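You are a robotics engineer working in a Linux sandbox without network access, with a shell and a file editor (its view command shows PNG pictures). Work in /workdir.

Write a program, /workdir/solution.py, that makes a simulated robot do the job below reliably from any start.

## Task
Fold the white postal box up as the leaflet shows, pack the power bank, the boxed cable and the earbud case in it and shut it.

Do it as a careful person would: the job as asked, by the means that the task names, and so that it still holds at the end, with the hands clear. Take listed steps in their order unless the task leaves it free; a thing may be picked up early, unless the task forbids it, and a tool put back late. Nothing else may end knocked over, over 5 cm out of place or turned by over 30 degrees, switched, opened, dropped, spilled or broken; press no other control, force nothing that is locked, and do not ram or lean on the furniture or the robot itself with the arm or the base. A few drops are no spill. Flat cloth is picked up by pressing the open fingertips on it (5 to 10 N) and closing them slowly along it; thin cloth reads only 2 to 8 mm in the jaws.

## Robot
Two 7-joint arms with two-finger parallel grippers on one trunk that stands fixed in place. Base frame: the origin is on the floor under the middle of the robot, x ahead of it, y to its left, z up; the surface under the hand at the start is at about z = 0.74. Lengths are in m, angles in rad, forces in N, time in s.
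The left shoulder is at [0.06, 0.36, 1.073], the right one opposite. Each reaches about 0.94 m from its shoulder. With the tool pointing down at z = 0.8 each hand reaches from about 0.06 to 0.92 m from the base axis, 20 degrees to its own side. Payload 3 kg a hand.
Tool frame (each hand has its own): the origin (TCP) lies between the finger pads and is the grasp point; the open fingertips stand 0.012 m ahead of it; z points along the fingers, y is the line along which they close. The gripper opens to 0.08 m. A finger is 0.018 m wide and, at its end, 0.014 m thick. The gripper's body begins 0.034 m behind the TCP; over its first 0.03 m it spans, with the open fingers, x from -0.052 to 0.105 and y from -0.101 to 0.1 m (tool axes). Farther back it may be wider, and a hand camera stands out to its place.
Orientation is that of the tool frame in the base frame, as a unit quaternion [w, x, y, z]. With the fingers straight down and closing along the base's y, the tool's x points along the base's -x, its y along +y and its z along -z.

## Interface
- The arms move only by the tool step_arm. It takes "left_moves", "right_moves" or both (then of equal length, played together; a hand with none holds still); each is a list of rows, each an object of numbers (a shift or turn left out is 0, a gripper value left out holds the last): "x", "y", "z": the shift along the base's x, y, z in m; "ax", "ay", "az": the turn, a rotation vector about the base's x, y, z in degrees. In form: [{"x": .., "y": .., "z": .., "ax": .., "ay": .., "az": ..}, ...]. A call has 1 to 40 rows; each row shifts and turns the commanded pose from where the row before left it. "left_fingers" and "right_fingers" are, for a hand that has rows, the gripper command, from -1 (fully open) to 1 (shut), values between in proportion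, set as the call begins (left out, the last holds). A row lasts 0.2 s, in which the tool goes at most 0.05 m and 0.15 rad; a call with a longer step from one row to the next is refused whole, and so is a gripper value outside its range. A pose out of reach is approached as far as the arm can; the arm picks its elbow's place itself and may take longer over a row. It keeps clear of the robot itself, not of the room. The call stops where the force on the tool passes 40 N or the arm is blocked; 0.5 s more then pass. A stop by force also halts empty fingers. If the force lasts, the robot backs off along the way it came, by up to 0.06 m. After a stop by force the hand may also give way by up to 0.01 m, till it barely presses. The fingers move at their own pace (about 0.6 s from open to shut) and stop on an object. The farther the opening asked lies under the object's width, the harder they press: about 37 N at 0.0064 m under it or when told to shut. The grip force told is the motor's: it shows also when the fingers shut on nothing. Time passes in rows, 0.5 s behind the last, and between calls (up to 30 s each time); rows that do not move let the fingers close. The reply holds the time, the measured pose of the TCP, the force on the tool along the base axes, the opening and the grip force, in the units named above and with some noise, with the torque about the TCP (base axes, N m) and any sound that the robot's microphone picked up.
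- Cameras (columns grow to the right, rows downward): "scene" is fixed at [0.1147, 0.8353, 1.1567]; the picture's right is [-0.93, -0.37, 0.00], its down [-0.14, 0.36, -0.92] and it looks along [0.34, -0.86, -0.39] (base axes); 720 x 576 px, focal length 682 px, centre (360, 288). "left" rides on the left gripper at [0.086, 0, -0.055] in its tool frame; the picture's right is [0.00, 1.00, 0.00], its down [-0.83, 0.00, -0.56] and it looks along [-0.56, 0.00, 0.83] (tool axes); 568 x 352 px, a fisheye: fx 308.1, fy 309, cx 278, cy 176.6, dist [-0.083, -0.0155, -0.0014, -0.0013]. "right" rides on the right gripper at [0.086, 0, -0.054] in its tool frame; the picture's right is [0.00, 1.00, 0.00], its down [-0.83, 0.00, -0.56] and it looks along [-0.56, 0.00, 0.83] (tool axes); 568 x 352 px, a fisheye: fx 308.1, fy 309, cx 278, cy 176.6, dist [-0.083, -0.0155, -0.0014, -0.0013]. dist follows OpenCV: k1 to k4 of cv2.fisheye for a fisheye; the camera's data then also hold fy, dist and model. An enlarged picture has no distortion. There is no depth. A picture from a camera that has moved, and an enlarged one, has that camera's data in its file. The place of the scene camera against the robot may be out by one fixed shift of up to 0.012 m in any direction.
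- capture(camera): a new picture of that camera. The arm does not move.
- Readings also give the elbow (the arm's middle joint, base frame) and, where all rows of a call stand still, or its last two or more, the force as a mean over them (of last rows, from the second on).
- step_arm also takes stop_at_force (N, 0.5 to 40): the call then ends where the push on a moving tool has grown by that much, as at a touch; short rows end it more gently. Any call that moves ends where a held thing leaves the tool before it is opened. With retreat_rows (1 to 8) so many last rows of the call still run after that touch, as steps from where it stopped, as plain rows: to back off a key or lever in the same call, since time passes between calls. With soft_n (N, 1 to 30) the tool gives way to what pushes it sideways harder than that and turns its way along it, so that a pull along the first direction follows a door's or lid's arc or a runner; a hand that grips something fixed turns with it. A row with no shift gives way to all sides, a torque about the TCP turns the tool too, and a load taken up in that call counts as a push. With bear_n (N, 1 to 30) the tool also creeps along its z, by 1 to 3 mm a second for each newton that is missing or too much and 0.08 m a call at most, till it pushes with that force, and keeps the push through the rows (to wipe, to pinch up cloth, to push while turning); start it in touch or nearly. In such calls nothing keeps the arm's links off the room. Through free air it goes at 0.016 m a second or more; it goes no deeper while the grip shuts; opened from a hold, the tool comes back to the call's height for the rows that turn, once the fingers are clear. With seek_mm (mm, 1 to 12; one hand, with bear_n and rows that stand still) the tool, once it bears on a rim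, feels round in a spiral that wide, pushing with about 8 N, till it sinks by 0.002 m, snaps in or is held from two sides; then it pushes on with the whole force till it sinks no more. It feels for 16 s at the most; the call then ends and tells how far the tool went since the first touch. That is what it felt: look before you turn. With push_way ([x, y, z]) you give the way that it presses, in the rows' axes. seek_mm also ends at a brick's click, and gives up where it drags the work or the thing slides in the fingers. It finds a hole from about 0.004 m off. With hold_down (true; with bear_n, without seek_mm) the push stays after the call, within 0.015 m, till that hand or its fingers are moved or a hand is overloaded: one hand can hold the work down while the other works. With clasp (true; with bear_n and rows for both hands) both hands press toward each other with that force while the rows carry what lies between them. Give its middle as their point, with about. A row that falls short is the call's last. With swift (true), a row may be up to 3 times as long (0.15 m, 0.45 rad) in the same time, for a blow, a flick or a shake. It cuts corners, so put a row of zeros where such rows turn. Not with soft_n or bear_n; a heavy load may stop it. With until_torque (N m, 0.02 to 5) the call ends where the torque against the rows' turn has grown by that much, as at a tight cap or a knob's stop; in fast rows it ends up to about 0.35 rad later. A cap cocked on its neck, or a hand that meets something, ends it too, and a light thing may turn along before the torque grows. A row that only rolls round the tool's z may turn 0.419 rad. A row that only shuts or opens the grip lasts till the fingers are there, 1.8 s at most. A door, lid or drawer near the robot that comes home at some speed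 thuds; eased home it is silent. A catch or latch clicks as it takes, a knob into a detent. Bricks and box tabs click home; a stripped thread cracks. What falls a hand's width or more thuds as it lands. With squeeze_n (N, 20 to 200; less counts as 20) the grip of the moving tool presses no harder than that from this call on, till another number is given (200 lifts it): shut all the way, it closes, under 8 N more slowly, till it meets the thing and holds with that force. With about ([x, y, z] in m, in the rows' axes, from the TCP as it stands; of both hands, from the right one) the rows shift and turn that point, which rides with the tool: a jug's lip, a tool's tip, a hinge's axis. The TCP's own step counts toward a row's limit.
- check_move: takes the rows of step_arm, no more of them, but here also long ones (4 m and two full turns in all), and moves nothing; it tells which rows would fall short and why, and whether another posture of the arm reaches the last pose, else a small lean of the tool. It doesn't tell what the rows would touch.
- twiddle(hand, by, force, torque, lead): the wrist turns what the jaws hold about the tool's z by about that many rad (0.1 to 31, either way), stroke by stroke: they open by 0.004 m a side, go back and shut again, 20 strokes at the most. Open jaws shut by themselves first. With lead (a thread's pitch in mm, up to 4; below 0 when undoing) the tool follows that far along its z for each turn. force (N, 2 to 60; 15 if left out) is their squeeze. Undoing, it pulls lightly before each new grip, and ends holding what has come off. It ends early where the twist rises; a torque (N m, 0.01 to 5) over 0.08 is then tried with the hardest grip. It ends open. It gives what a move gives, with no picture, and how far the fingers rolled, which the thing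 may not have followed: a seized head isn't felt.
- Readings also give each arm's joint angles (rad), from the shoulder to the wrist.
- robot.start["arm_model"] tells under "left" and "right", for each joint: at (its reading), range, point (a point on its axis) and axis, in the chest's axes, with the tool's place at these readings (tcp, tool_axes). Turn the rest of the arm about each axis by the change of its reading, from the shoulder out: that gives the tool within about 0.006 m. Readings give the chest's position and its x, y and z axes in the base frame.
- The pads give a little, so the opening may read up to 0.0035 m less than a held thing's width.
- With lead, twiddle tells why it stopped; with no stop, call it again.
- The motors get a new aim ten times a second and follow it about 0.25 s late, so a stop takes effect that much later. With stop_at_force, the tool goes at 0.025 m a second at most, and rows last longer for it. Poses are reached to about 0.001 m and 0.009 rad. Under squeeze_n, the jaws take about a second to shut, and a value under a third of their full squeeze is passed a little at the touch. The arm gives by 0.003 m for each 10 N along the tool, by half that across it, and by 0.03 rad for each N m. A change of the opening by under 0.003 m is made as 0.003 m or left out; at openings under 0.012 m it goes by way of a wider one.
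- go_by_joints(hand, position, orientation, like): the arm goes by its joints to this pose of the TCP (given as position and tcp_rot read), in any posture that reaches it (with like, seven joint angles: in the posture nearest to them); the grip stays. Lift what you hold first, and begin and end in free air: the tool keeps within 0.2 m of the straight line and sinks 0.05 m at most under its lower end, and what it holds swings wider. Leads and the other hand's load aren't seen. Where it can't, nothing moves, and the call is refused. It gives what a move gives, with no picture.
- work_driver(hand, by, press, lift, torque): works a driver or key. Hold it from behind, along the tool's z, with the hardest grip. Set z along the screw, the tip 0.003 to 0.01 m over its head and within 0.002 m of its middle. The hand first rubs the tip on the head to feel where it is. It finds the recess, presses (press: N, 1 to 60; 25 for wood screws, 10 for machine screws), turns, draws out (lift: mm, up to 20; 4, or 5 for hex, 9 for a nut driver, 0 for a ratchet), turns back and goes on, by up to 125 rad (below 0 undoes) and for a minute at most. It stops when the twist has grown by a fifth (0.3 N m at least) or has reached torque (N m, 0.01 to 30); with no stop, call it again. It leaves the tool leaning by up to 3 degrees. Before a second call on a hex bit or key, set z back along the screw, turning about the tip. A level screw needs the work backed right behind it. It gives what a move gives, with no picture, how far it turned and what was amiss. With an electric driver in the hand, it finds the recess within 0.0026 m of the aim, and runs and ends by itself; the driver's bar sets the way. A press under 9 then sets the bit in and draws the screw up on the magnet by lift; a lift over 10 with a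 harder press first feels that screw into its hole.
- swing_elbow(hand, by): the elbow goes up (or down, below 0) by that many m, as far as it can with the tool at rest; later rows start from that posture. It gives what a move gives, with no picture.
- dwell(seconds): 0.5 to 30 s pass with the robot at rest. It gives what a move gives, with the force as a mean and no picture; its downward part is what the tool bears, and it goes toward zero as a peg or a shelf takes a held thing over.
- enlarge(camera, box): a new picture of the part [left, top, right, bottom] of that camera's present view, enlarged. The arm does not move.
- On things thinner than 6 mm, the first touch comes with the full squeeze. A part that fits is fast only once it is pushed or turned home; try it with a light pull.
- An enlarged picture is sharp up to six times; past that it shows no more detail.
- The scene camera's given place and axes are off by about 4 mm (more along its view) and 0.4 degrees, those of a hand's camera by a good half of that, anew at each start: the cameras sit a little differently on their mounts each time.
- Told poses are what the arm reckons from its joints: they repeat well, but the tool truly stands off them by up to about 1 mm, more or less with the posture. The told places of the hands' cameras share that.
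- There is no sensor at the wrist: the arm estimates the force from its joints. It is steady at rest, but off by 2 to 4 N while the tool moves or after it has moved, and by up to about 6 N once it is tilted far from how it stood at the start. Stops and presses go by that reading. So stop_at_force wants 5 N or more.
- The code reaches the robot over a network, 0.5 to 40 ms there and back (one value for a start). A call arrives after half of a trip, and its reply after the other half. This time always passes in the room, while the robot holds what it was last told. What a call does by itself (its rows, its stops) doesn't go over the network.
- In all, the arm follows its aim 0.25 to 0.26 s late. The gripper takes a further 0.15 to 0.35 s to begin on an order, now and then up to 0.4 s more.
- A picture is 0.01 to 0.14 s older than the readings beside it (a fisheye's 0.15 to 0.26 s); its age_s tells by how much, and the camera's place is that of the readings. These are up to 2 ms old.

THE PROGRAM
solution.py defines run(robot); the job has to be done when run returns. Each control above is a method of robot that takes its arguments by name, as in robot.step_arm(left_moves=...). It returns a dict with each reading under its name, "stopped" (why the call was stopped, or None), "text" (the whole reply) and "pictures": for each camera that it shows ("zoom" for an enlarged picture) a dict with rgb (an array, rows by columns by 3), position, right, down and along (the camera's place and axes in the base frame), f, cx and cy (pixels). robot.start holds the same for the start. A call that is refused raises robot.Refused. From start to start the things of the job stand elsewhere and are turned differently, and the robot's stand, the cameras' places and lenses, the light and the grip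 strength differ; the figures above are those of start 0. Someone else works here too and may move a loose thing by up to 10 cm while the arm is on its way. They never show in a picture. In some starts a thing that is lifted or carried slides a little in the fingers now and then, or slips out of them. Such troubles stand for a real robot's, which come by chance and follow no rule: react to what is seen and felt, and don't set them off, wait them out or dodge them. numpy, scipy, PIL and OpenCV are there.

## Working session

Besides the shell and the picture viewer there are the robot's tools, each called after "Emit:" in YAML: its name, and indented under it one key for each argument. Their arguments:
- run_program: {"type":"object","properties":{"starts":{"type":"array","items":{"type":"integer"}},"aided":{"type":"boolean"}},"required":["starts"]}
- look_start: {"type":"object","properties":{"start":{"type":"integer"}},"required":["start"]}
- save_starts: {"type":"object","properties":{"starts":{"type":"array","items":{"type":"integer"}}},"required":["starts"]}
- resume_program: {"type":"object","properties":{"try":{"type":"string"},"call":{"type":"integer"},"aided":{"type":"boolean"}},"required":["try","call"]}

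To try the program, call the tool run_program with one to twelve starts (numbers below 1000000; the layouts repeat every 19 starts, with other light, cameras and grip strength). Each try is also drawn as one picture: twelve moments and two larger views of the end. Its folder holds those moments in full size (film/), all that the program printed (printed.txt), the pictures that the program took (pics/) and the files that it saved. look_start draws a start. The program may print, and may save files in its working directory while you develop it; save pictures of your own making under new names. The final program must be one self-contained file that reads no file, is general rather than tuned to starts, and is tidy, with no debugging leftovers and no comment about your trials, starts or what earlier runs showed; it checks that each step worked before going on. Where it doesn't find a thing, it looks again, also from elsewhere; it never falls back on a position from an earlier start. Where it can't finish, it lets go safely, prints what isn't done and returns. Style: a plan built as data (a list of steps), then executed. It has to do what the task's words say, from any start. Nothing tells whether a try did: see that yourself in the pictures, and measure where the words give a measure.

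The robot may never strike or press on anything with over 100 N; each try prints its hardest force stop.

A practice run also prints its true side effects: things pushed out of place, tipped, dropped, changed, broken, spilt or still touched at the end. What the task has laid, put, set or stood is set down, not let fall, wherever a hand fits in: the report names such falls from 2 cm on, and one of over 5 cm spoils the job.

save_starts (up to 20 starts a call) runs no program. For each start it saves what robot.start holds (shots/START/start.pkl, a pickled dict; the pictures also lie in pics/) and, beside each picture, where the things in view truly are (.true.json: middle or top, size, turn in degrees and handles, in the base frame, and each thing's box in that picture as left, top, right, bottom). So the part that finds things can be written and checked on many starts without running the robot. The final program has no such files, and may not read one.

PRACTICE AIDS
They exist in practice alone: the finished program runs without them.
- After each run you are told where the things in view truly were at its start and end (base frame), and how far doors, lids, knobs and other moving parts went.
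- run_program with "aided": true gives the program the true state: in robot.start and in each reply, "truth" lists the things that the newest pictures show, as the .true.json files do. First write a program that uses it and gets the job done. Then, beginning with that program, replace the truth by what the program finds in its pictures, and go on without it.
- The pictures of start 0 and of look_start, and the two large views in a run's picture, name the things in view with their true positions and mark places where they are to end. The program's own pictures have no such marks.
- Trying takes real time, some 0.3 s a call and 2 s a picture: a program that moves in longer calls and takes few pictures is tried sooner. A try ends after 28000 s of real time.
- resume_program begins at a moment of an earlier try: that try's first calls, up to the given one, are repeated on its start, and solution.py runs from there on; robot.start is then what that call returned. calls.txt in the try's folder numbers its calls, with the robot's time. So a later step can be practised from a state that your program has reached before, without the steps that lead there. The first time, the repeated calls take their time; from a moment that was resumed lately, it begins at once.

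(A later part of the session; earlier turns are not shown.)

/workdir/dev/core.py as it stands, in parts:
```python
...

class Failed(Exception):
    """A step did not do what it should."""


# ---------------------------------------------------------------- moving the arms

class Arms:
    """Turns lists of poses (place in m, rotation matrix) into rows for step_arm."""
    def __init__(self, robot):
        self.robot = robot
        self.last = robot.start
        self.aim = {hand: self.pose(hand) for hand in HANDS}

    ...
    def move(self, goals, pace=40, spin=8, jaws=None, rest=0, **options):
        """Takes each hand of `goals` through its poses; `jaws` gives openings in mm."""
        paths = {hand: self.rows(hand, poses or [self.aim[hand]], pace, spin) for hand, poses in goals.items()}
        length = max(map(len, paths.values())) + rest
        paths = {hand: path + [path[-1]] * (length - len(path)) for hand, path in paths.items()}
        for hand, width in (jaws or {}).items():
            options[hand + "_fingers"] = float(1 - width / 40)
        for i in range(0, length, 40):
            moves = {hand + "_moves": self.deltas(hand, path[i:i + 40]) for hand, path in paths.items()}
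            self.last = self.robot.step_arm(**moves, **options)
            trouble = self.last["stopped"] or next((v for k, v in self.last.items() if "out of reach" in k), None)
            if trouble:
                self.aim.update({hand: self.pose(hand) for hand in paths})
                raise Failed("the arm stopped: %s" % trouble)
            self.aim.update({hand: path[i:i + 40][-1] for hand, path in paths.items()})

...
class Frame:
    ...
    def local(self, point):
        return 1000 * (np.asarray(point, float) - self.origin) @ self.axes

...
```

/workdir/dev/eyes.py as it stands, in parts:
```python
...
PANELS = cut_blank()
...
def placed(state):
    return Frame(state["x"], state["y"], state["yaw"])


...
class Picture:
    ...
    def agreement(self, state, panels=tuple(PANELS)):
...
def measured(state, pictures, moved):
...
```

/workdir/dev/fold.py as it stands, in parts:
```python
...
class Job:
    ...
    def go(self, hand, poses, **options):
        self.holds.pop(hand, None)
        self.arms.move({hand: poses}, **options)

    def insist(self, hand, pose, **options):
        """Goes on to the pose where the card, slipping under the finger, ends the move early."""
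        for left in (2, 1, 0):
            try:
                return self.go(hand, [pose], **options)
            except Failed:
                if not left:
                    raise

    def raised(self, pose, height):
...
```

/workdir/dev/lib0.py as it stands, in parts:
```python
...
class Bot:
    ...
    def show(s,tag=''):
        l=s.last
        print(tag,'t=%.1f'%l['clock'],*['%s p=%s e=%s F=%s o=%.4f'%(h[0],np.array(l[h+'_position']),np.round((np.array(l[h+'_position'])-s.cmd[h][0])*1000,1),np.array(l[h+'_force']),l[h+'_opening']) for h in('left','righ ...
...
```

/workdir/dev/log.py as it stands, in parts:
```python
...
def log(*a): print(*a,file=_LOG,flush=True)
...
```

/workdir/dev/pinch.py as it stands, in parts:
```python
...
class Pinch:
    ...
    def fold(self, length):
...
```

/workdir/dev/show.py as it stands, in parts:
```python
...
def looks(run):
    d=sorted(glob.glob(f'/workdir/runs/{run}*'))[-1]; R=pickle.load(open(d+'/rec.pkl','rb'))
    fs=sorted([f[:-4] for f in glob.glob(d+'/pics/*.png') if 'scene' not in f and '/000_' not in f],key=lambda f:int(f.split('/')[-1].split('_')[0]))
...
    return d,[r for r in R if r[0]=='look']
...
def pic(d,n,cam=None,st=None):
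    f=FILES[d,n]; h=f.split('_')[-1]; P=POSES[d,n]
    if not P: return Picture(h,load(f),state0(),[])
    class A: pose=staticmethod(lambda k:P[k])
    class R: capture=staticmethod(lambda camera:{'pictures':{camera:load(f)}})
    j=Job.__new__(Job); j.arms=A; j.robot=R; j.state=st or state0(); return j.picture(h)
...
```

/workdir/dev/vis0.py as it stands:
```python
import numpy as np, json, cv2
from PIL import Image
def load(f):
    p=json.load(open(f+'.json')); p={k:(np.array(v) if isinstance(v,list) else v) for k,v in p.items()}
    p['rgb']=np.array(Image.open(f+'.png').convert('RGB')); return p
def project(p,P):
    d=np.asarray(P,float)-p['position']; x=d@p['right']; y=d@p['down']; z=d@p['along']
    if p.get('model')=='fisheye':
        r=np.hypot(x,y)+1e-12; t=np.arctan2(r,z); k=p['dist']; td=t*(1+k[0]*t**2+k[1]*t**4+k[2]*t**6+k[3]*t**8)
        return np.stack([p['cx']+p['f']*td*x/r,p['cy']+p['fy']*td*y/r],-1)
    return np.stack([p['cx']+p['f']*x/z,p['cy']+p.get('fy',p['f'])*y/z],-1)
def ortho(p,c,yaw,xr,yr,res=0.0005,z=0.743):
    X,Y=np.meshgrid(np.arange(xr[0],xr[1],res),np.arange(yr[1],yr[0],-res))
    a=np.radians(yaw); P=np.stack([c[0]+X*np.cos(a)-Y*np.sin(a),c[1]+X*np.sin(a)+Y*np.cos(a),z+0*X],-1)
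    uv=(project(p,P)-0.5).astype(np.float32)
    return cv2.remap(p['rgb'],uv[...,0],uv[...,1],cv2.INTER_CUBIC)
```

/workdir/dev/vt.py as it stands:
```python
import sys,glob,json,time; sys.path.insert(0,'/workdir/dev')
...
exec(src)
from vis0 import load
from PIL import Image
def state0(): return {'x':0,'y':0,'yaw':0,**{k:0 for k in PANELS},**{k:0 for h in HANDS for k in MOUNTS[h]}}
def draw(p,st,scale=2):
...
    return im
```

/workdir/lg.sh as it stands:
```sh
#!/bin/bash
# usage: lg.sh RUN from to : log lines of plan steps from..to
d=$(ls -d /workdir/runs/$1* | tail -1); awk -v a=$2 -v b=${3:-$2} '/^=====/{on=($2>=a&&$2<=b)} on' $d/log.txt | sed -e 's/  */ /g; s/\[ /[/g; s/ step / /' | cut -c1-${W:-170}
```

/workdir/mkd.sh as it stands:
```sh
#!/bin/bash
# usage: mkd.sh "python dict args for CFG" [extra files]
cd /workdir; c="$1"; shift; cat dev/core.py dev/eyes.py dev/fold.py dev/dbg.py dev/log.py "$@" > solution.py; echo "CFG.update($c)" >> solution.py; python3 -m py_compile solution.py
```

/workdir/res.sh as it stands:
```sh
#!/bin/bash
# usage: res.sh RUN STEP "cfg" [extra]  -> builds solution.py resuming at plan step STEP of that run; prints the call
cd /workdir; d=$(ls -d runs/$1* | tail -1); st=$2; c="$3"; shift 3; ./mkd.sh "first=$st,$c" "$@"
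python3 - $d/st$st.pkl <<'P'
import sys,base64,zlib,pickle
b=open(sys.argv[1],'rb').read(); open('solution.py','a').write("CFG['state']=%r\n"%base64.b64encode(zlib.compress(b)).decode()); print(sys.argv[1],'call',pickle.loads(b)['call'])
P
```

```bash
cd /workdir && cat dev/eyes.py
```

```text
# ---------------------------------------------------------------- the things, in mm

HALF = 1.4          # half the card's thickness; the creases lie this high over the table
ITEMS = {"earbud case": (56, 44), "power bank": (98, 46), "boxed cable": (92, 44)}
ITEM_HEIGHT = 21
TINTS = {           # log(red / blue) and log(red / green), less those of the table
    "table": (0, 0), "card": (-0.44, -0.21),
    "earbud case": (-0.87, -0.06), "power bank": (0.3, 0.55), "boxed cable": (-1.1, -0.82),
}


def dotted(corners, gap=5):
    """Points all round a polygon, about `gap` apart."""
    ends = np.array(corners, float)
    return np.concatenate([a + (b - a) * t[:, None] for a, b in zip(ends, np.roll(ends, -1, 0))
                           for t in [np.linspace(0, 1, int(np.linalg.norm(b - a) / gap) + 1, endpoint=False)]])


def cut_blank():
    """For each panel: the panel it hangs on, a point of its crease, the way out from there, its rim."""
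    panels = {}
    for name, parent, crease, half in (
            ("floor", None, 1, [(101.6, -76.6), (101.6, 76.6)]),
            ("front wall", "floor", -76.6, [(102, -121.6), (102, -76.6)]),
            ("wall top", "front wall", -121.6, [(97, -128.5), (97, -121.6)]),
            ("inner wall", "wall top", -128.5, [(39, -172), (39, -175), (72, -175), (72, -172), (96, -172), (96, -128.5)]),
            ("back wall", "floor", 76.6, [(101, 76.6), (101, 121.6)]),
            ("lid", "back wall", 121.6, [(97, 121.6), (97, 264.6)]),
            ("lid flap", "lid", 264.6, [(92, 264.6), (81.5, 301.5)])):
        panels[name] = parent, (0, crease), (0, np.sign(crease)), dotted(half + [(-x, y) for x, y in half[::-1]])
    for side, word in SIDES.items():
        for name, parent, crease, corners in (
                ("side", "floor", (101.6, 0), [(101.6, -73.1), (146.5, -73.1), (146.5, 73.1), (101.6, 73.1)]),
                ("front ear", word + "side", (0, -73.1), [(104.5, -73.1), (104.5, -133), (136, -133), (145, -114), (145, -73.1)]),
                ("back ear", word + "side", (0, 73.1), [(104.5, 73.1), (145, 73.1), (145, 108), (136, 126), (104.5, 126)]),
                ("wing", "lid", (97, 0), [(97, 126), (108, 131), (120, 143), (134, 168), (134, 244), (97, 258)])):
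            crease = np.multiply(crease, (side, 1))
            panels[word + name] = parent, crease, np.sign(crease), dotted(np.multiply(corners, (side, 1))[::side])
    return panels


SIDES = {1: "far ", -1: "near "}
PANELS = cut_blank()
PLACE = {"x": 0.01, "y": 0.01, "yaw": 3}
MOUNTS = {hand: ["%s camera %d" % (hand, i) for i in range(6)] for hand in HANDS}


def placed(state):
    return Frame(state["x"], state["y"], state["yaw"])


def folded(state):
    """Each panel's rim and normal in the base frame, with the box placed and folded as `state` says."""
    box = placed(state)
    moves, faces = {None: (box.axes, 1000 * box.origin + [0, 0, HALF])}, {}
    for name, (parent, crease, out, rim) in PANELS.items():
        rot, shift = moves[parent]
        fold = cv2.Rodrigues(np.radians(state.get(name, 0)) * np.array([out[1], -out[0], 0.0]))[0]
        rot, shift = moves[name] = rot @ fold, shift + rot @ ((np.eye(3) - fold)[:, :2] @ crease)
        faces[name] = (rim @ rot[:, :2].T + shift) / 1000, rot[:, 2]
    return faces


def hanging_on(name):
    """The panel and all those that turn with it."""
    return [name] + [n for child, panel in PANELS.items() if panel[0] == name for n in hanging_on(child)]


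# ---------------------------------------------------------------- seeing

Place = namedtuple("Place", "middle angle doubt")
CELL = 0.0025
GRID = np.stack(np.meshgrid(np.arange(0.1, 1.1, CELL), np.arange(-0.9, 0.9, CELL), indexing="ij"), -1)


def sample(image, pixels):
    pixels = pixels.astype(np.float32)
    return cv2.remap(image, pixels[..., 0], pixels[..., 1], cv2.INTER_LINEAR)


def block(pose, *spans):
    """Points that fill a block, given by its spans in mm along the axes of a tool at `pose`."""
    return pose[0] + np.stack(np.meshgrid(*(np.linspace(*span, 7) for span in spans)), -1).reshape(-1, 3) @ pose[1].T / 1000


def cells(points):
    """Column and row in GRID of points of the base frame."""
    return np.round((np.asarray(points)[..., :2] - GRID[0, 0])[..., ::-1] / CELL).astype(np.int32)


class Picture:
    """A picture of a hand's camera, with its pixels sorted by their tint."""

    def __init__(self, hand, shot, state, hidden):
        """`hidden` lists clouds of points behind which nothing can be seen."""
        self.hand, self.shot = hand, shot
        rgb = shot["rgb"].astype(np.float32)
        self.blue = cv2.GaussianBlur(rgb[..., 2], (0, 0), 0.7)
        level = np.log(cv2.GaussianBlur(rgb, (0, 0), 0.9) + 4)
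        tint, lit = level[..., :1] - level[..., :0:-1], level.max(-1) > np.log(32)
        cover = np.zeros(lit.shape, np.uint8)
        for cloud in hidden:
            ahead = cloud[(cloud - shot["position"]) @ shot["along"] > 0.01]
            if len(ahead):
                cv2.fillConvexPoly(cover, cv2.convexHull(np.int32(self.project(state, ahead))), 1)
        lit &= cover == 0
        warm = lit & (tint[..., 0] > 0.36) & (np.abs(tint[..., 1] - 0.45 * tint[..., 0]) < 0.1)
        tint = tint - (np.median(tint[warm], 0) if warm.any() else (0.55, 0.25))
        off = np.array([np.hypot(tint[..., 0] - a, 1.5 * (tint[..., 1] - b)) for a, b in TINTS.values()])
        self.shows = {name: np.float32(lit & (off.argmin(0) == i) & (off[i] < (0.6 if name in ITEMS else 0.35))) for i, name in enumerate(TINTS)}

    def camera(self, state):
        """The camera's place and axes, corrected for how it sits on its mount."""
        axes = np.array([self.shot[key] for key in ("right", "down", "along")], float)
        error = np.array([state[key] for key in MOUNTS[self.hand]])
        return self.shot["position"] + error[:3] @ axes / 1000, cv2.Rodrigues(np.radians(error[3:]))[0] @ axes

    def project(self, state, points):
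        (place, axes), shot = self.camera(state), self.shot
        seen = (points - place) @ axes.T
        off = np.linalg.norm(seen[..., :2], axis=-1, keepdims=True) + 1e-9
        angle = np.arctan2(off, seen[..., 2:])
        near = np.minimum(angle, 1.15)
        radius = angle * np.polyval([*shot["dist"][::-1], 1], near ** 2)
        return seen[..., :2] / off * radius * (shot["f"], shot["fy"]) + (shot["cx"], shot["cy"])

    def from_above(self, state, name, height, grid=GRID):
        """Where on a level plane, `height` mm over the table, the picture shows that tint."""
        points = np.dstack([grid, np.full(grid.shape[:2], TABLE_Z + height / 1000)])
        return sample(self.shows[name], self.project(state, points)) > 0.5

    def rims(self, state, faces):
        """The rim, in pixels, of each panel's face toward the camera."""
        place = self.camera(state)[0]
        rims = [rim + np.sign((place - rim[0]) @ normal) * HALF / 1000 * normal for rim, normal in faces.values()]
        return np.split(self.project(state, np.concatenate(rims)), np.cumsum([len(rim) for rim in rims])[:-1])

    def outline(self, state):
        """All rim points, the way out of their panel, that panel's name, and which lie on the box's outline."""
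        rims = self.rims(state, folded(state))
        cover, ways = np.zeros(self.blue.shape, np.float32), []
        for rim in rims:
            cv2.fillPoly(cover, [np.int32(8 * rim)], 1, shift=3)
            way = (np.roll(rim, -1, 0) - np.roll(rim, 1, 0))[:, ::-1] * (1, -1) * np.sign(cv2.contourArea(np.float32(rim), True))
            ways.append(way / (np.linalg.norm(way, axis=1, keepdims=True) + 1e-9))
        points, ways, names = np.concatenate(rims), np.concatenate(ways), np.repeat(list(PANELS), list(map(len, rims)))
        return points, ways, names, sample(cover, points[:, None] + ways[:, None] * [[2.5], [6]]).max(1) < 0.2

    def edges(self, state, reach, panels):
        """For points on the outline: their numbers, the nearby edge from card to table, and the way out."""
        points, ways, names, outer = self.outline(state)
        along = np.arange(-reach - 3, reach + 3.1, 0.5)
        across = points[:, None] + ways[:, None] * along[:, None]
        card, table, blue = (sample(image, across) for image in (self.shows["card"], self.shows["table"], self.blue))
        drop = (blue[:, 5:-7] - blue[:, 7:-5]) * (card[:, :-12] > 0.5) * (table[:, 12:] > 0.5)
        best = (drop * (1 - 0.3 * np.abs(along[6:-6]) / reach)).argmax(1)
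        weight = np.maximum(drop, 0) ** 2 * (np.abs(np.arange(drop.shape[1]) - best[:, None]) <= 2)
        found = np.flatnonzero(outer & np.isin(names, panels) & (weight.max(1) > 25))
        offset = weight[found] @ along[6:-6] / weight[found].sum(1)
        return found, points[found] + ways[found] * offset[:, None], ways[found]

    def agreement(self, state, panels=tuple(PANELS)):
        """How many points of these panels lie on an edge of the card, and how many on the bare table."""
        points, ways, names, _ = self.outline(state)
        across = (points[:, None] + ways[:, None] * [[-5], [-2], [2]])[np.isin(names, panels)]
        card, table, blue = (sample(image, across) for image in (self.shows["card"], self.shows["table"], self.blue))
        drop = np.clip(4 * (1 - blue[:, 2] / (blue[:, 1] + 1)), 0, 1)
        return np.array([card[:, 1] @ drop, table[:, 0] @ table[:, 1]])


def fitted(state, pictures, leeway, reaches=(8, 4, 2), panels=tuple(PANELS)):
    """The state that lays the box's outline best on the pictures; `leeway` tells how far each number may be off."""
    def changed(by):
        return {**state, **{key: state[key] + step * size for (key, size), step in zip(leeway.items(), by)}}

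    def misfit(by):
        trial = changed(by)
        faces = folded(trial)
        return np.concatenate([0.7 * by] + [((np.concatenate(picture.rims(trial, faces))[found] - edge) * way).sum(1)
                                            for picture, (found, edge, way) in zip(pictures, edges)])

    by = np.zeros(len(leeway))
    for reach in reaches:
        edges = [picture.edges(changed(by), reach, panels) for picture in pictures]
        by = least_squares(misfit, by, loss="cauchy", f_scale=reach / 3, max_nfev=8).x
    return changed(by)


def find_blank(state, pictures):
    """The state with the box moved to where its footprint matches the pictures best."""
    table = np.any([picture.from_above(state, "table", 2) for picture in pictures], 0)
    card = np.any([picture.from_above(state, "card", 2) for picture in pictures], 0)
    seen, best = np.float32(np.where(table, -1, card))[::2, ::2], (-np.inf, state)
    for yaw in range(-178, 180, 3):
        print_ = np.zeros((140, 140), np.float32)
        for rim, _ in folded({**state, "x": 0, "y": 0, "yaw": yaw}).values():
            cv2.fillPoly(print_, [np.int32(np.round(rim[:, 1::-1] / (2 * CELL) + 70))], 1)
        template = 2 * print_ - cv2.dilate(print_, np.ones((9, 9)))
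        scores = cv2.filter2D(seen, -1, template, borderType=cv2.BORDER_CONSTANT)
        if scores.max() > best[0]:
            x, y = GRID[::2, ::2][np.unravel_index(scores.argmax(), scores.shape)]
            best = scores.max(), {**state, "x": x, "y": y, "yaw": yaw}
    return best[1]


def find_item(state, picture, name, within, floor=0):
    """The item's middle and the direction of its length, or None if the picture doesn't show it whole.
    Its footprint is where the picture shows its tint both at its foot and at its top."""
    def largest_patch(grid, allowed):
        patch = np.uint8(picture.from_above(state, name, floor + 4, grid) & picture.from_above(state, name, floor + ITEM_HEIGHT - 2, grid) & allowed)
        _, labels, stats, _ = cv2.connectedComponentsWithStats(cv2.morphologyEx(patch, cv2.MORPH_CLOSE, np.ones((5, 5))))
        return grid[labels == 1 + stats[1:, 4].argmax()] if len(stats) > 1 else None

    rough = largest_patch(GRID, within)
    if rough is None:
        return None
    grid = rough.mean(0) + np.stack(np.meshgrid(*[np.arange(-0.08, 0.08, 0.0006)] * 2, indexing="ij"), -1)
    column, row = np.moveaxis(np.clip(cells(grid), 0, np.array(within.shape[::-1]) - 1), -1, 0)
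    patch = largest_patch(grid, within[row, column])
    if patch is None:
        return None
    middle, size, angle = cv2.minAreaRect(np.float32(1000 * patch))
    doubt = np.abs(np.sort(size)[::-1] + 1 - ITEMS[name]).max()
    return Place(np.array(middle) / 1000, (angle + 90 * (size[1] > size[0])) % 180, doubt) if doubt < 7 else None


def measured(state, pictures, moved):
    """The state brought up to date with the pictures; `moved` gives, for panels that were moved, the angles to try."""
    loose = [panel for name in moved for panel in hanging_on(name)]
    state = fitted(state, pictures, PLACE, (20, 8, 3), [name for name in PANELS if name not in loose])
    for name in moved:
        own = set(hanging_on(name)).difference(*(hanging_on(other) for other in moved if other in hanging_on(name)[1:]))
        state[name] = max(range(*moved[name], 2),
                          key=lambda a: sum(picture.agreement({**state, name: a}, list(own)) for picture in pictures) @ (1, -2))
    return fitted(state, pictures, {**PLACE, **{name: 4 for name in PANELS if name in moved or abs(state[name]) > 3}}, (4, 2))
```

```bash
cd /workdir && sed -n 262,335p dev/fold.py; ./lg.sh 075 10 11 | head -70
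```

```text
        toward_camera = offset if hand == self.box.lid_hand else -offset
        blocked = self.within & ~self.table

        def grasp(height, yaw):
            item = self.items[name]
            yaw += (item.angle - yaw + 90) % 180 - 90
            return ROOM.pose((*(1000 * item.middle - toward_camera * np.array([cos(yaw), sin(yaw)])), height), yaw)

        def awkward(yaw):
            place, rot = grasp(0, yaw)
            return abs(yaw * side + 45) + (patch([[place, place + 0.1 * rot[:, 0]]], 30) & blocked).sum()

        self.withdraw(HANDS[hand == "left"])
        self.withdraw(hand)
        yaw = min((y for y in self.items[name].angle + np.array([-360, -180, 0, 180]) if -200 < y * side < 50), key=awkward)
        self.arms.by_joints(hand, (self.arms.aim[hand][0], grasp(0, yaw)[1]), 90 + yaw * side)
        self.go(hand, [(np.array([self.arms.aim[hand][0][0], *grasp(170, yaw)[0][1:]]), grasp(0, yaw)[1])], jaws={hand: 80}, squeeze_n=200)
        for height in (150, 60, 60, 60, 60):
            self.go(hand, [grasp(height, yaw)], rest=1)
            before, seen = self.items[name], find_item(self.state, self.picture(hand), name, self.within)
            require(seen, "the %s isn't where it was" % name)
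            self.items[name] = seen
            if height < 100 and np.linalg.norm(seen.middle - before.middle) < 0.008:
                break
        self.go(hand, [grasp(35, yaw)], jaws={hand: width + 22})
        self.go(hand, [grasp(6, yaw)], pace=10)
        self.arms.grip(hand, 0, squeeze_n=20)
        self.arms.wait(0.5)
        require(abs(self.arms.opening(hand) - width) < 5, "the %s isn't in the jaws" % name)
        return hand

    def put(self, hand, name, pose, clearance):
        """Carries the item, `clearance` mm over the table, and sets it down with the fingertips over `pose`."""
        def over(height):
            return pose[0] + [0, 0, (6 + height) / 1000], pose[1]

        width = ITEMS[name][1]
        place, rot = self.raised(self.arms.aim[hand], 6 + clearance)
        back = np.array([min(place[0], pose[0][0] + 0.06), *place[1:]])
        self.go(hand, [(place, rot), (back, rot), over(clearance)], pace=20, spin=7, rest=1)
        require(abs(self.arms.opening(hand) - width) < 5, "the %s has slipped out" % name)
        self.go(hand, [over(28)], pace=15)
        try:
            self.go(hand, [over(-2)], pace=5, stop_at_force=7)
        except Failed:
            require(self.arms.pose(hand)[0][2] < over(10)[0][2], "the %s doesn't reach the bottom" % name)
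        self.arms.grip(hand, width + 7, squeeze_n=200)
        self.rise(hand, pace=20)

    def pack(self, name):
        x, y, offset = BERTHS[name]
        hand = self.pick(name, offset)
        self.put(hand, name, self.box.pose((x, y + offset, 2 * HALF), 90 if hand == self.box.front_hand else -90), 56)

    # ------------------------------------------------------------ working a flap

    def meet_edge(self, hand, flap, length, push):
        """Feels for the table beside the flap's edge and slides the pad's corner lightly along it against that edge.
        Returns how far inside the edge the hand is then aimed, and the force that it felt in free air."""
        self.go(hand, [flap.pose(length + 5, 8)], pace=20)
        free = self.arms.force(hand)
        self.go(hand, [flap.pose(length + 4, -2)], pace=3)
        table = np.clip(flap.corner(self.arms.pose(hand))[1], -0.5, 1.5)
        inset, level = 1.5, table - 1
        self.go(hand, [flap.pose(length + 4, level)])
        for _ in range(10):
            self.go(hand, [flap.pose(length - inset, level)], pace=2)
            felt, hover = self.arms.force(hand) - free, flap.corner(self.arms.pose(hand))[1] - table
            lack = push - felt @ flap.outward
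            if felt[2] > 8:
                level += 0.12 * felt[2]
            elif hover > 0.4 and lack > push / 2:
                level -= hover + 0.2
            elif lack > 2:
===== 10 raise the front wall
234 t349 *W [0.3 -158.3 83.3] F[0 1 -1] o45 L [0.2 43.1 3.4] F[1 2 26] o80 j6 1.1 0.6
235 t351 *W [0.6 -155.5 4.4] F[-1 0 -1] o45 L [0.2 43. 3.4] F[0 2 27] o80 j6 1.1 0.6
236 t357 *W [-0.2 -71. 98.6] F[0 -2 -1] o45 L [0.2 42.9 3.4] F[1 2 27] o80 j6 1.3 0.6
237 t362 dwel L [0.2 42.9 3.4] F[1 2 27] o80 j6 1.3 0.6
238 t364 *W [0.3 -140.8 52.8] F[0 0 -1] o45 L [0.2 42.9 3.4] F[0 3 27] o80 j6 1.3 0.6
239 t368 *W [0.4 -125. 171.6] F[0 2 -1] o80 L [0.3 42.8 3.4] F[1 2 27] o80 j6 1.1 0.6
 LOOK (240, 'left') [-0. 2.5 -0.2] fwall=37/36 | x 0.5023 y 0.0557 yaw 179.29
===== 11 roll the inner wall in
242 t369 *L [-0.9 45. 78.9] F[1 0 -1] o80 j6 1.1 0.7
243 t370 *L [0.2 62.3 79.4] F[0 -2 -2] o80 j6 1.1 0.7
244 t371 *L [0.1 62.4 12.8] F[1 -3 -2] o80 j6 1.1 0.6
245 t373 *L [0.4 62.6 3.5] F[0 2 16] o80 j6 1.1 0.6
246 t374 *L [0.5 62.4 3.4] F[0 0 23] o80 j6 1.1 0.6
247 t375 *L [0.5 62.4 3.4] F[1 -2 24] o80 j6 1.1 0.6
248 t376 *L [0.5 62.4 3.4] F[0 -2 27] o80 j6 1.1 0.6
 LOOK (249, 'left') [-0.4 2.1 -0.2] | x 0.5018 y 0.0558 yaw 179.21
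251 t380 *W [-0.8 -193.2 83.4] F[0 0 -2] o36 L [1.1 62.5 3.4] F[1 -2 27] o80 j6 1.4 0.6
252 t381 *W [0. -173.3 24.6] F[0 0 0] o36 L [1.1 62.5 3.4] F[0 -2 27] o80 j6 1.3 0.6
253 t386 *W [-0.6 -90.4 68.7] F[-1 -2 -2] o36 L [1.2 62.7 3.6] F[0 -1 27] o80 j6 1.3 0.6
254 t388 *W [0.7 -62.5 57.7] F[-1 -6 1] o36 L [1.3 62.8 3.3] F[1 -1 27] o80 j6 1.2 0.6
255 t390 *W [0.6 -67. 51. ] F[0 1 5] o37 L [1.3 62.8 3.4] F[1 -1 27] o80 j6 1.2 0.6
256 t391 *W [0.6 -65.2 44.3] F[1 2 5] o33 L [1.3 62.8 3.4] F[1 -2 26] o80 j6 1.2 0.6
257 t393 *W [0.8 -64.6 33.6] F[-1 -3 2] o32 L [1.3 62.8 3.4] F[1 -1 26] o80 j6 1.1 0.6
258 t394 *L [-0.3 65.7 79. ] F[0 -2 -1] o80 j6 1.1 0.7
259 t396 *L [-0.3 190.2 79.5] F[-1 -1 -2] o80 j6 1.1 0.6
260 t397 *W [1.4 -63.1 31.5] F[0 0 3] o29 stopped in row 4 (left hand): the held thing left the tool; the commanded pose is now the measured one j6 1.1 0.6
261 t398 *W [1.8 -62.9 27.3] F[0 0 0] o29 stopped in row 3 (left hand): the held thing left the tool; the commanded pose is now the measured one j6 1.0 0.6
262 t400 *W [0.9 -63.3 23.7] F[-1 2 2] o29 stopped in row 3 (left hand): the held thing left the tool; the commanded pose is now the measured one j6 1.0 0.6
263 t404 *W [0.7 -125.8 169.8] F[1 0 -1] o80 j6 1.0 0.6
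264 t405 *L [0.3 62.9 79.1] F[0 0 -2] o80 j6 1.0 0.7
265 t406 *L [-0.3 62.8 12.7] F[0 -2 -1] o80 j6 1.0 0.6
266 t408 *L [0.5 62.5 3.5] F[-2 1 16] o80 j6 1.0 0.6
267 t409 *L [0.6 62.4 3.4] F[-2 0 23] o80 j6 1.0 0.6
268 t410 *L [0.6 62.4 3.4] F[1 -2 25] o80 j6 1.0 0.6
269 t411 *L [0.6 62.4 3.4] F[0 -1 27] o80 j6 1.0 0.6
 LOOK (270, 'left') [-0.6 -22.6 -0.3] fwall=37/52 wtop=15/57 iwall=0/17 | x 0.5026 y 0.0766 yaw 179.13
272 t415 *W [-0.1 -193.9 81.5] F[0 -1 0] o36 L [0.3 83.1 3.4] F[0 -2 28] o80 j6 1.3 0.6
273 t416 *W [0.3 -173.7 22.9] F[-1 0 -1] o36 L [0.3 83.1 3.4] F[0 -1 27] o80 j6 1.3 0.6
274 t421 *W [0.1 -90.3 66.3] F[-1 -1 -2] o36 L [0.3 83. 3.4] F[1 -2 27] o80 j6 1.2 0.6
275 t424 *W [0.4 -61.1 55. ] F[-1 -1 0] o36 L [0.4 82.9 3.4] F[1 -2 27] o80 j6 1.1 0.6
276 t425 *W [-0.1 -69. 47.2] F[0 1 -1] o36 L [0.4 82.9 3.4] F[1 -2 27] o80 j6 1.1 0.6
277 t426 *W [0.1 -70.2 42.9] F[-2 -6 6] o33 L [0.4 82.9 3.4] F[2 -3 26] o80 j6 1.1 0.6
278 t428 *W [0.5 -67.9 38.8] F[-7 -5 23] o33 L [0.4 83. 3.4] F[2 -3 26] o80 j6 1.1 0.6
279 t429 W [0.5 -67.8 38.7] F[-7 -4 24] o34 *L [-1.3 85.3 79.1] F[0 -1 0] o80 j6 1.1 0.7
280 t431 W [0.5 -67.5 38.7] F[-8 -5 24] o34 *L [-1.3 189.3 79. ] F[-1 -2 -2] o80 j6 1.1 0.6
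281 t432 *W [1.3 -66.2 39.7] F[-2 1 -1] o39 stopped in row 3 (left hand): the force on the tool passed its limit at 45 N (the readings are from after the stop); the comma
282 t434 *W [2.7 -68. 41.9] F[-1 1 3] o29 stopped in row 6 (left hand): the force on the tool passed its limit at 52 N (the readings are from after the stop); the command
283 t435 *W [3.7 -69. 42.9] F[-1 0 4] o29 stopped in row 7 (left hand): the force on the tool passed its limit at 48 N (the readings are from after the stop); the command
284 t439 *W [-0.9 -125. 169.3] F[0 1 -1] o80 j6 0.8 0.6
285 t441 *L [0.1 63.6 79.2] F[2 -2 -1] o80 j6 0.8 0.7
286 t442 *L [-0.2 63.7 13.3] F[0 -3 -3] o80 j6 0.8 0.6
287 t444 *L [-0.1 63.8 3.4] F[-2 1 16] o80 j6 0.8 0.6
288 t445 *L [-0.1 63.7 3.3] F[-3 1 23] o80 j6 0.8 0.6
289 t446 *L [-0.1 63.8 3.3] F[1 -4 24] o80 j6 0.8 0.6
290 t447 *L [-0.1 63.7 3.3] F[-1 -3 26] o80 j6 0.8 0.6
 LOOK (291, 'left') [-1.6 -22.9 -0.6] fwall=37/52 wtop=15/57 iwall=0/17 | x 0.5036 y 0.0703 yaw 178.10
293 t451 *W [-1.3 -192.9 80.5] F[0 0 -3] o36 L [-0.1 57.4 3.3] F[-1 -1 27] o80 j6 1.2 0.6
294 t452 *W [-0.6 -173.1 22. ] F[-1 0 -2] o36 L [-0.1 57.4 3.3] F[0 1 26] o80 j6 1.2 0.6
295 t457 *W [-0.1 -89.9 66.1] F[-1 -1 -2] o36 L [-0.1 57.3 3.3] F[0 -1 25] o80 j6 1.1 0.6
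296 t460 *W [-0.7 -59.8 54.5] F[-1 -1 0] o36 L [0. 57.3 3.3] F[-1 0 26] o80 j6 1.0 0.6
297 t461 *W [-0.5 -67.9 46.6] F[0 -1 -1] o36 L [0. 57.3 3.3] F[0 -1 26] o80 j6 1.0 0.6
298 t462 *W [-0.5 -69.5 43. ] F[-5 -7 9] o33 L [0. 57.3 3.3] F[0 0 26] o80 j6 1.0 0.6
299 t464 *W [-0.1 -73. 37.4] F[-8 -18 25] o33 L [0. 57.4 3.3] F[0 0 25] o80 j6 1.0 0.6
300 t466 W [1.7 -67.6 36.9] F[-4 -6 20] o33 *L [-1.4 58.4 78.8] F[1 -1 -1] o80 j6 1.0 0.7
301 t467 W [1.7 -67.6 36.8] F[-3 -7 20] o33 *L [-2. 189.2 79.3] F[1 -1 -1] o80 j6 1.0 0.6
302 t468 *W [2.1 -66.1 40.1] F[0 0 3] o29 stopped in row 5 (left hand): the force on the tool passed its limit at 46 N (the readings are from after the stop); the command
303 t470 *W [3.1 -66.3 42.6] F[0 1 4] o29 stopped in row 6 (left hand): the force on the tool passed its limit at 49 N (the readings are from after the stop); the command
304 t472 *W [3.5 -66.2 43.7] F[-3 1 6] o29 stopped in row 7 (left hand): the force on the tool passed its limit at 51 N (the readings are from after the stop); the comman
305 t476 *W [0.3 -125.3 168.3] F[1 1 -2] o80 j6 0.7 0.6
```

```bash
cd /workdir && grep -n "def roll_front" -A42 dev/fold_v2.py; ls runs/075_start7 runs/075_start7/film
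```

```text
220:    def roll_front(self):
221-        """The inner finger pushes the front up and folds it over the ears while the outer one keeps it
222-        upright. The hand then slides down over the double wall and squeezes its tabs into their slots."""
223-        hand = self.box.front_hand
224-
225-        def inner_tip(y, z, tilt, width):
226-            return self.box.pose((0, y, z), 0, (0, -tilt), (0, width / 2))
227-
228-        def behind(angles, gap=0):
229-            along, up, slope = chain((*FRONT[:2], 24), angles)
230-            off = HALF + gap + FINGER * max(0, sin(slope + 35))
231-            return inner_tip(-76.6 - along - off * sin(slope), max(HALF + up - off * cos(slope), 34), 35, 36)
232-
233-        start = behind((30, 8, 6), 14)
234-        self.go(hand, [self.aside(start, -200)], jaws={hand: 36})
235-        self.go(hand, [start], pace=20)
236-        self.go(hand, [behind((a, 18, 14)) for a in steps(36, 85, 6)], pace=7)
237-        for y, z, tilt, width in ((-46, 66, 35, 36), (-54, 58, 35, 36), (-53, 50, 32, 33), (-50.5, 38, 28, 32)):
238-            self.insist(hand, inner_tip(y, z, tilt, width), pace=3, spin=3, jaws={hand: width})
239-            tell(self, hand, 'down'); peek(self, 'down')
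240-        self.leave(self.box.lid_hand, 190)
241-        for y, z, tilt, width in ((-50, 22, 8, 29), (-49.5, 11, -10, 29)):
242-            self.insist(hand, inner_tip(y, z, tilt, width), pace=3, spin=3, jaws={hand: width})
243-            tell(self, hand, 'down'); peek(self, 'down')
244-        for width in (23, 17, 0):
245-            self.insist(hand, self.box.pose((0, -81, 15), 0, (0, 10), (0, -max(width, 13) / 2)), pace=3, spin=3, jaws={hand: width})
246-            tell(self, hand, 'pinch'); peek(self, 'pinch')
247-        self.insist(hand, self.box.pose((0, -73.2, 12), 0), pace=3, spin=3)
248-        self.insist(hand, self.box.pose((0, -73.2, 0), 0), pace=2, squeeze_n=20)
249-        tell(self, hand, 'level'); peek(self, 'level')
250-        self.arms.grip(hand, 40, squeeze_n=200)
251-        self.rise(hand)
252-        peek(self, 'open')
253-
254-    def fold_wing(self, side):
255-        hand = self.box.lid_hand
256-        flap = Flap(self.box, (97 * side, 226), (side, 0), -90, 22)
257-        above = flap.pose(43, SAFE)
258-        self.go(hand, [self.aside(above, 290), above], jaws={hand: 80})
259-        self.lift_flap(hand, flap, [chain([37], [a]) for a in steps(0, 60, 5)], 16)
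260-        self.look()
261-        self.push_flap(hand, Flap(self.box, (97 * side, 228), (side, 0), -90, 22), 37, 160, 10)
262-        self.leave(hand, 290)
runs/075_start7:
calls.txt
film
film.png
log.txt
pics
printed.txt
rec.pkl
solution.py
st10.pkl
st11.pkl
st9.pkl

runs/075_start7/film:
00_278s.png
01_288s.png
02_305s.png
03_325s.png
04_346s.png
05_368s.png
06_376s.png
07_397s.png
08_433s.png
09_472s.png
10_483s.png
11_509s.png
```

```bash
cd /workdir && python3 - <<'P'
import re
p='dev/core.py'; s=open(p).read()
s=s.replace('''class Failed(Exception):
    """A step did not do what it should."""
''','''class Failed(Exception):
    """A step did not do what it should."""


class Slipped(Failed):
    """A move ended because what was between the jaws came free."""
''')
s=s.replace('''                raise Failed("the arm stopped: %s" % trouble)''','''                raise (Slipped if "left the tool" in trouble else Failed)("the arm stopped: %s" % trouble)''')
s=s.replace('''        self.last = robot.start
''','''        self.last, self.sounds = robot.start, ""
''')
s=s.replace('''            self.last = self.robot.step_arm(**moves, **options)
''','''            self.last = self.robot.step_arm(**moves, **options)
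            self.sounds += str(self.last.get("heard", ""))
''')
open(p,'w').write(s)
p='dev/fold.py'; s=open(p).read()
s=s.replace('''        for left in (2, 1, 0):
            try:
                return self.go(hand, [pose], **options)
            except Failed:
                if not left:
                    raise
''','''        for _ in range(20):
            try:
                return self.go(hand, [pose], **options)
            except Slipped:
                pass
        raise Failed("the hand doesn't get on")
''')
open(p,'w').write(s)
P
./res.sh 075 11 "truth=False,last=21"
```

```text
runs/075_start7/st11.pkl call 241
```

Emit:
resume_program:
  try: "075_start7"
  call: 241
  aided: true

```text
start 7: the program ran to its end; ended at 525 s after 75 calls; force stops 0; side effects: none; picture: runs/076_start7/film.png
truly, at the start (base frame, m): white postal box middle [0.511, 0.1, 0.741], turned 178.0 degrees; power bank middle [0.564, 0.424, 0.75], turned -126.0 degrees; white postal box inside top [0.511, 0.098, 0.743], turned 178.0 degrees; boxed cable middle [0.449, -0.3, 0.75], turned -57.0 degrees; earbud case middle [0.679, -0.266, 0.75], turned -43.0 degrees; white postal box lid flap middle [0.501, -0.183, 0.741], turned to 0.0 degrees (shut 90.0, open 0.0); white postal box left lid wing middle [0.618, -0.101, 0.741], turned to 0.0 degrees (shut 90.0, open 0.0); white postal box inner wall middle [0.516, 0.25, 0.741], turned to 0.0 degrees (shut 90.0, open 0.0); white postal box lid middle [0.504, -0.094, 0.741], turned to 0.0 degrees (shut 90.0, open 0.0); white postal box wall top middle [0.516, 0.225, 0.741], turned to -0.0 degrees (shut 90.0, open 0.0); white postal box front wall middle [0.515, 0.199, 0.741], turned to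 -0.0 degrees (shut 90.0, open 0.0); white postal box left front ear middle [0.639, 0.197, 0.741], turned to -0.0 degrees (shut 90.0, open 0.0); white postal box right front ear middle [0.391, 0.206, 0.741], turned to -0.0 degrees (shut 90.0, open 0.0); white postal box right lid wing middle [0.39, -0.092, 0.741], turned to 0.0 degrees (shut 90.0, open 0.0); white postal box left back ear middle [0.631, -0.003, 0.741], turned to 0.0 degrees (shut 90.0, open 0.0); white postal box back wall middle [0.507, 0.0, 0.741], turned to -0.0 degrees (shut 90.0, open 0.0)
truly, at the end (base frame, m): white postal box middle [0.502, 0.055, 0.742], turned 179.0 degrees; power bank middle [0.564, 0.424, 0.75], turned -126.0 degrees; white postal box inside top [0.502, 0.053, 0.743], turned 179.0 degrees; boxed cable middle [0.451, -0.383, 0.75], turned -180.0 degrees; earbud case middle [0.699, -0.363, 0.75], turned 0.0 degrees; white postal box lid flap middle [0.498, -0.228, 0.742], turned to 0.2 degrees (shut 90.0, open 0.0); white postal box lid middle [0.499, -0.138, 0.741], turned to 0.1 degrees (shut 90.0, open 0.0); white postal box wall top middle [0.503, 0.129, 0.787], turned to 81.3 degrees (shut 90.0, open 0.0); white postal box right lid wing middle [0.385, -0.14, 0.742], turned to 0.1 degrees (shut 90.0, open 0.0); white postal box left lid wing middle [0.614, -0.142, 0.742], turned to 0.0 degrees (shut 90.0, open 0.0); white postal box front wall middle [0.503, 0.132, 0.764], turned to 89.4 degrees (shut 90.0, open 0.0); white postal box inner wall middle [0.503, 0.125, 0.765], turned to 97.6 degrees (shut 90.0, open 0.0); white postal box back wall middle [0.501, -0.044, 0.742], turned to -0.1 degrees (shut 90.0, open 0.0); white postal box right back ear middle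 [0.384, -0.037, 0.764], turned to -36.8 degrees (shut 90.0, open 0.0); white postal box left back ear middle [0.577, -0.018, 0.764], turned to 93.1 degrees (shut 90.0, open 0.0); white postal box left side middle [0.603, 0.054, 0.764], turned to 90.1 degrees (shut 90.0, open 0.0)
truly, parts that move: white postal box lid flap turns from 90 (shut) to 0 (open) degrees: 0 at the start, 0 to 0.2 on the way, 0.2 at the end; white postal box left lid wing turns from 90 (shut) to 0 (open) degrees: 0 at the start, 0 to 0 on the way, 0 at the end; white postal box inner wall turns from 90 (shut) to 0 (open) degrees: 0 at the start, 0 to 111.1 on the way, 97.6 at the end; white postal box lid turns from 90 (shut) to 0 (open) degrees: 0 at the start, -0.3 to 0.2 on the way, 0.1 at the end; white postal box wall top turns from 90 (shut) to 0 (open) degrees: -0 at the start, -0 to 98.2 on the way, 81.3 at the end; white postal box front wall turns from 90 (shut) to 0 (open) degrees: -0 at the start, -0.1 to 91.2 on the way, 89.4 at the end; white postal box left front ear turns from 90 (shut) to 0 (open) degrees: -0 at the start, -0 to 105.4 on the way, 89.6 at the end; white postal box right front ear turns from 90 (shut) to 0 (open) degrees: -0 at the start, -0 to 105.4 on the way, 89.6 at the end
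11 roll the inner wall in call 241 t=368
    heard click, click
     look 275 [ 0.6  2.7 -0.1] 
12 fold the far back ear in call 276 t=420
     look 281 [ 0.5  3.2 -0.3] fwall=84/89 fbear=-20/-30
     look 289 [ 0.7  2.6 -0.1] fbear=-16/91
  the far back ear stands at -16 degrees
     look 297 [-0.2  2.8 -0.1] fbear=-16/93
  the far back ear stands at -16 degrees
     look 305 [ 1.   2.6 -0. ] fbear=-16/93
  the far back ear stands at -16 degrees
     look 313 [ 0.8  2.2 -0. ] fbear=-16/93
  the far back ear stands at -16 degrees
NOT DONE
```

```bash
cd /workdir && cat dev/show.py; python3 dev/show.py 076 e 281 289
```

```text
exec(open('/workdir/dev/vt.py').read())
import pickle
def looks(run):
    d=sorted(glob.glob(f'/workdir/runs/{run}*'))[-1]; R=pickle.load(open(d+'/rec.pkl','rb'))
    fs=sorted([f[:-4] for f in glob.glob(d+'/pics/*.png') if 'scene' not in f and '/000_' not in f],key=lambda f:int(f.split('/')[-1].split('_')[0]))
    for r,f in zip([r for r in R if r[0]=='pic'],fs): FILES[d,r[1]]=f; TRUTH[d,r[1]]=r[3]; POSES[d,r[1]]=r[4] if len(r)>4 else None; assert f.endswith(r[2])
    return d,[r for r in R if r[0]=='look']
FILES={}; POSES={}; TRUTH={}
def pic(d,n,cam=None,st=None):
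    f=FILES[d,n]; h=f.split('_')[-1]; P=POSES[d,n]
    if not P: return Picture(h,load(f),state0(),[])
    class A: pose=staticmethod(lambda k:P[k])
    class R: capture=staticmethod(lambda camera:{'pictures':{camera:load(f)}})
    j=Job.__new__(Job); j.arms=A; j.robot=R; j.state=st or state0(); return j.picture(h)
if __name__=='__main__':
    d,L=looks(sys.argv[1]); ims=[]; mode=sys.argv[2]; sc=1.4
    for _,n,cam,moved,before,est,tr in L:
        if str(n) in sys.argv[3:]:
            p=pic(d,n,cam); im=draw(p,est if mode=='e' else {**est,**tr},sc) if mode!='r' else cv2.resize(p.shot['rgb'],None,fx=sc,fy=sc,interpolation=cv2.INTER_CUBIC)
            cv2.putText(im,str(n),(5,20),0,0.7,(255,255,0),2); ims.append(im)
    if len(ims)%2: ims.append(ims[0]*0)
    Image.fromarray(np.vstack([np.hstack(ims[i:i+2]) for i in range(0,len(ims),2)])).save('/workdir/pics/t.png')
```

View /workdir/pics/t.png

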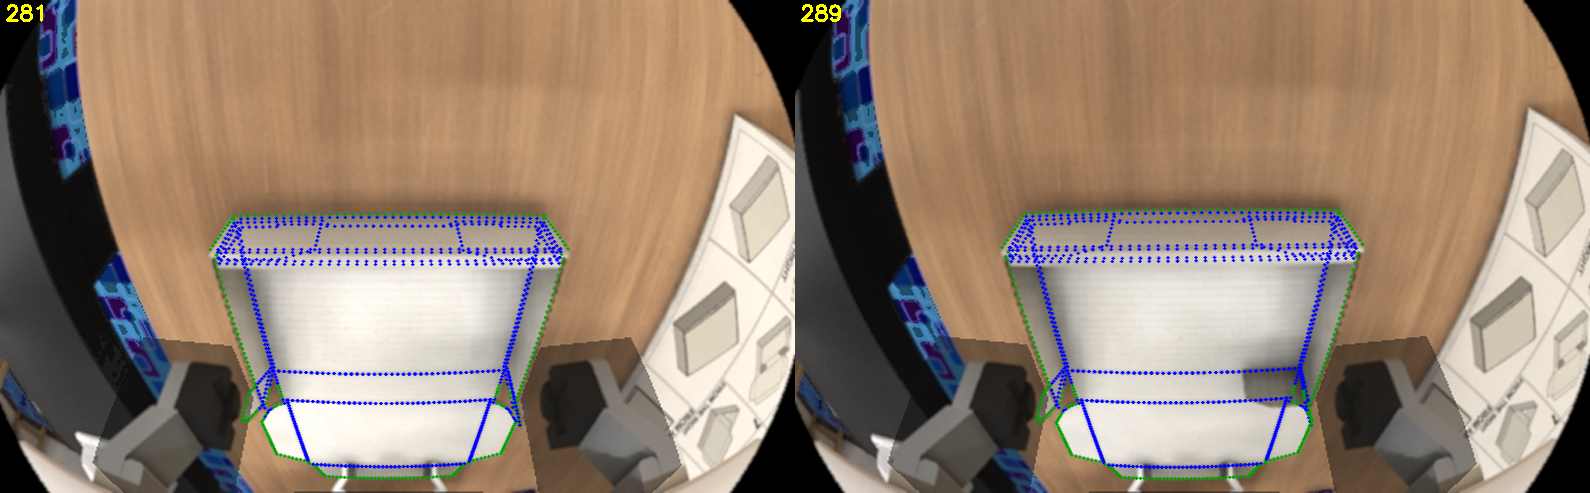

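```bash
cd /workdir && cat dev/redo.py; cat dev/vt.py | head -30
```

```text
src=open('/workdir/dev/show.py').read().replace("__name__=='__main__'","False"); exec(src)
sh=lambda k: ''.join(w[0] for w in k.split()[:-1])+k.split()[-1][:4]
for run in sys.argv[1:]:
    d,L=looks(run); print(d)
    for _,n,cam,moved,before,est,tr in L:
        if not moved: moved=[k for k in PANELS if 'ear' in k.split() and k in tr and abs(tr[k])>60 and abs(before[k]-tr[k])>30 or (k.endswith('front ear') and tr.get(k,0)>60 and tr.get('front wall',0)<5)]
        if moved and moved[0].endswith('side') and tr[moved[0]]>60: moved=(moved[0],moved[0][:-4]+'front ear',moved[0][:-4]+'back ear')
        if not moved: continue
        t0=time.time(); st=measured(before,[pic(d,n)],moved)
        print(n,np.array([1000*(st['x']-tr['x']),1000*(st['y']-tr['y']),(st['yaw']-tr['yaw']+180)%360-180]),' '.join('%s=%.0f/%.0f'%(sh(k),st[k],tr[k]) for k in PANELS if k in tr and (k in moved or abs(st[k]-tr[k])>3.5)),'%.1fs'%(time.time()-t0))
import sys,glob,json,time; sys.path.insert(0,'/workdir/dev')
src=''.join(open(f'/workdir/dev/{f}.py').read() for f in ('core','eyes','fold','dbg'))
exec(src)
from vis0 import load
from PIL import Image
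def state0(): return {'x':0,'y':0,'yaw':0,**{k:0 for k in PANELS},**{k:0 for h in HANDS for k in MOUNTS[h]}}
def draw(p,st,scale=2):
    im=cv2.resize(np.uint8(p.shot['rgb']*(0.6+0.4*sum(p.shows.values()))[...,None]),None,fx=scale,fy=scale,interpolation=cv2.INTER_CUBIC); pts,ways,names,outer=p.outline(st)
    for q,o in zip(pts,outer): cv2.circle(im,tuple(np.int32(((q+.5)*scale-.5)*4)),4,(0,160,0) if o else (0,0,255),-1,cv2.LINE_AA,2)
    return im
```

```bash
cd /workdir && cat > dev/redo.py <<'E'
src=open('/workdir/dev/show.py').read().replace("__name__=='__main__'","False"); exec(src)
sh=lambda k: ''.join(w[0] for w in k.split()[:-1])+k.split()[-1][:4]
def cases(runs):
    for run in runs:
        d,L=looks(run)
        for _,n,cam,moved,before,est,tr in L:
            if not isinstance(moved,dict): moved={k:((-60,124) if 'ear' in k.split() else (0,124)) for k in moved}
            if 'x' in tr and before['x']: yield run,n,pic(d,n,cam,before),moved,before,est,tr
def err(st,tr): return np.array([*(-placed(st).local([tr['x'],tr['y'],0])[:2]),(st['yaw']-tr['yaw']+180)%360-180])
if __name__=='__main__':
  for run,n,p,moved,before,est,tr in cases(sys.argv[1:]):
        t0=time.time(); st=measured(before,[p],moved)
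        print(run,n,err(st,tr),' '.join('%s=%.0f/%.0f'%(sh(k),st[k],tr[k]) for k in PANELS if k in tr and (k in moved or abs(st[k]-tr[k])>4)),p.agreement(st).round())
E
python3 - <<'P'
p='/workdir/dev/eyes.py'; s=open(p).read()
s=s.replace('''        drop = np.clip(4 * (1 - blue[:, 2] / (blue[:, 1] + 1)), 0, 1)
        return np.array([card[:, 1] @ drop, table[:, 0] @ table[:, 1]])''','''        step = 4 * np.log((blue[:, 1] + 1) / (blue[:, 2] + 1))
        return np.array([card[:, 1] @ np.clip(np.maximum(step, -step * card[:, 2]), 0, 1), table[:, 0] @ table[:, 1]])''')
open(p,'w').write(s)
P
python3 dev/redo.py 073 074 075 076 | cut -c1-150
```

```text
073 56 [ 1.1  1.5 -0.2]  [482.   1.]
073 76 [ 2.   2.  -0.3]  [445.   0.]
073 84 [ 1.2  1.5 -0.1]  [413.   0.]
073 102 [ 1.   1.7 -0.1] fside=13/12 [421.   0.]
073 119 [ 0.8  1.1 -0.2] nside=20/24 [429.   0.]
073 128 [ 1.1  1.3 -0.2]  [457.   0.]
073 139 [ 1.6  1.2 -0.1] fside=110/92 ffear=0/-30 fbear=0/-30 [445.   2.]
073 150 [ 1.7  2.2 -0.2] fbear=-34/-30 nside=108/94 nfear=0/-37 nbear=0/-37 [481.   2.]
073 158 [ 1.1  1.3 -0.1]  [595.  15.]
073 166 [1.2 1.2 0.1]  [601.  18.]
073 174 [ 0.9  2.  -0.1]  [556.  13.]
074 183 [ 1.1  2.  -0.2] fbear=-36/-30 [495.   2.]
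074 200 [-0.3  1.1 -0.5] wtop=6/1 fbear=-36/-30 [501.   3.]
074 211 [ 0.7  1.9 -0.1] fwall=7/1 wtop=-6/1 fbear=-39/-30 [482.   3.]
074 219 [ 0.5  2.5 -0. ] fwall=8/1 wtop=-11/1 fbear=-44/-30 nbear=-44/-37 [446.   1.]
074 227 [0.6 1.3 0.1] fwall=9/1 wtop=-12/1 fbear=-51/-30 nbear=-44/-37 [397.   0.]
075 184 [ 0.7  1.7 -0.2]  [282.   0.]
075 216 [ 0.   1.6 -0.1] wtop=9/5 [279.   0.]
075 232 [ 0.6  2.1 -0.1] wtop=19/14 iwall=0/4 [299.   0.]
075 240 [-0.   2.5 -0.2] fwall=37/36 iwall=0/5 [367.   4.]
075 249 [-0.4  2.1 -0.2] iwall=0/5 [414.   4.]
075 270 [ -0.6 -22.6  -0.3] fwall=37/52 wtop=15/57 iwall=0/17 [158. 381.]
075 291 [ -1.6 -22.9  -0.6] fwall=37/52 wtop=15/57 iwall=0/17 [ 81. 389.]
075 312 [ -1.2 -23.6  -0.1] fwall=37/52 wtop=15/57 iwall=0/17 [ 77. 393.]
076 248 [ 0.   2.2 -0.2] iwall=0/5 [410.   5.]
076 275 [ 0.6  2.7 -0.1] fbear=-25/-30 [585.  17.]
076 281 [ 0.5  3.2 -0.3] fwall=84/89 fbear=-20/-30 [616.  13.]
076 289 [ 0.7  2.6 -0.1] fwall=85/89 fbear=88/91 [653.   5.]
076 297 [-0.2  2.8 -0.1] fwall=85/89 fbear=88/93 [638.   5.]
076 305 [ 0.9  2.6 -0. ] fbear=90/93 [654.   5.]
076 313 [ 0.8  2.2 -0. ] fwall=85/89 fbear=88/93 [648.   5.]
```

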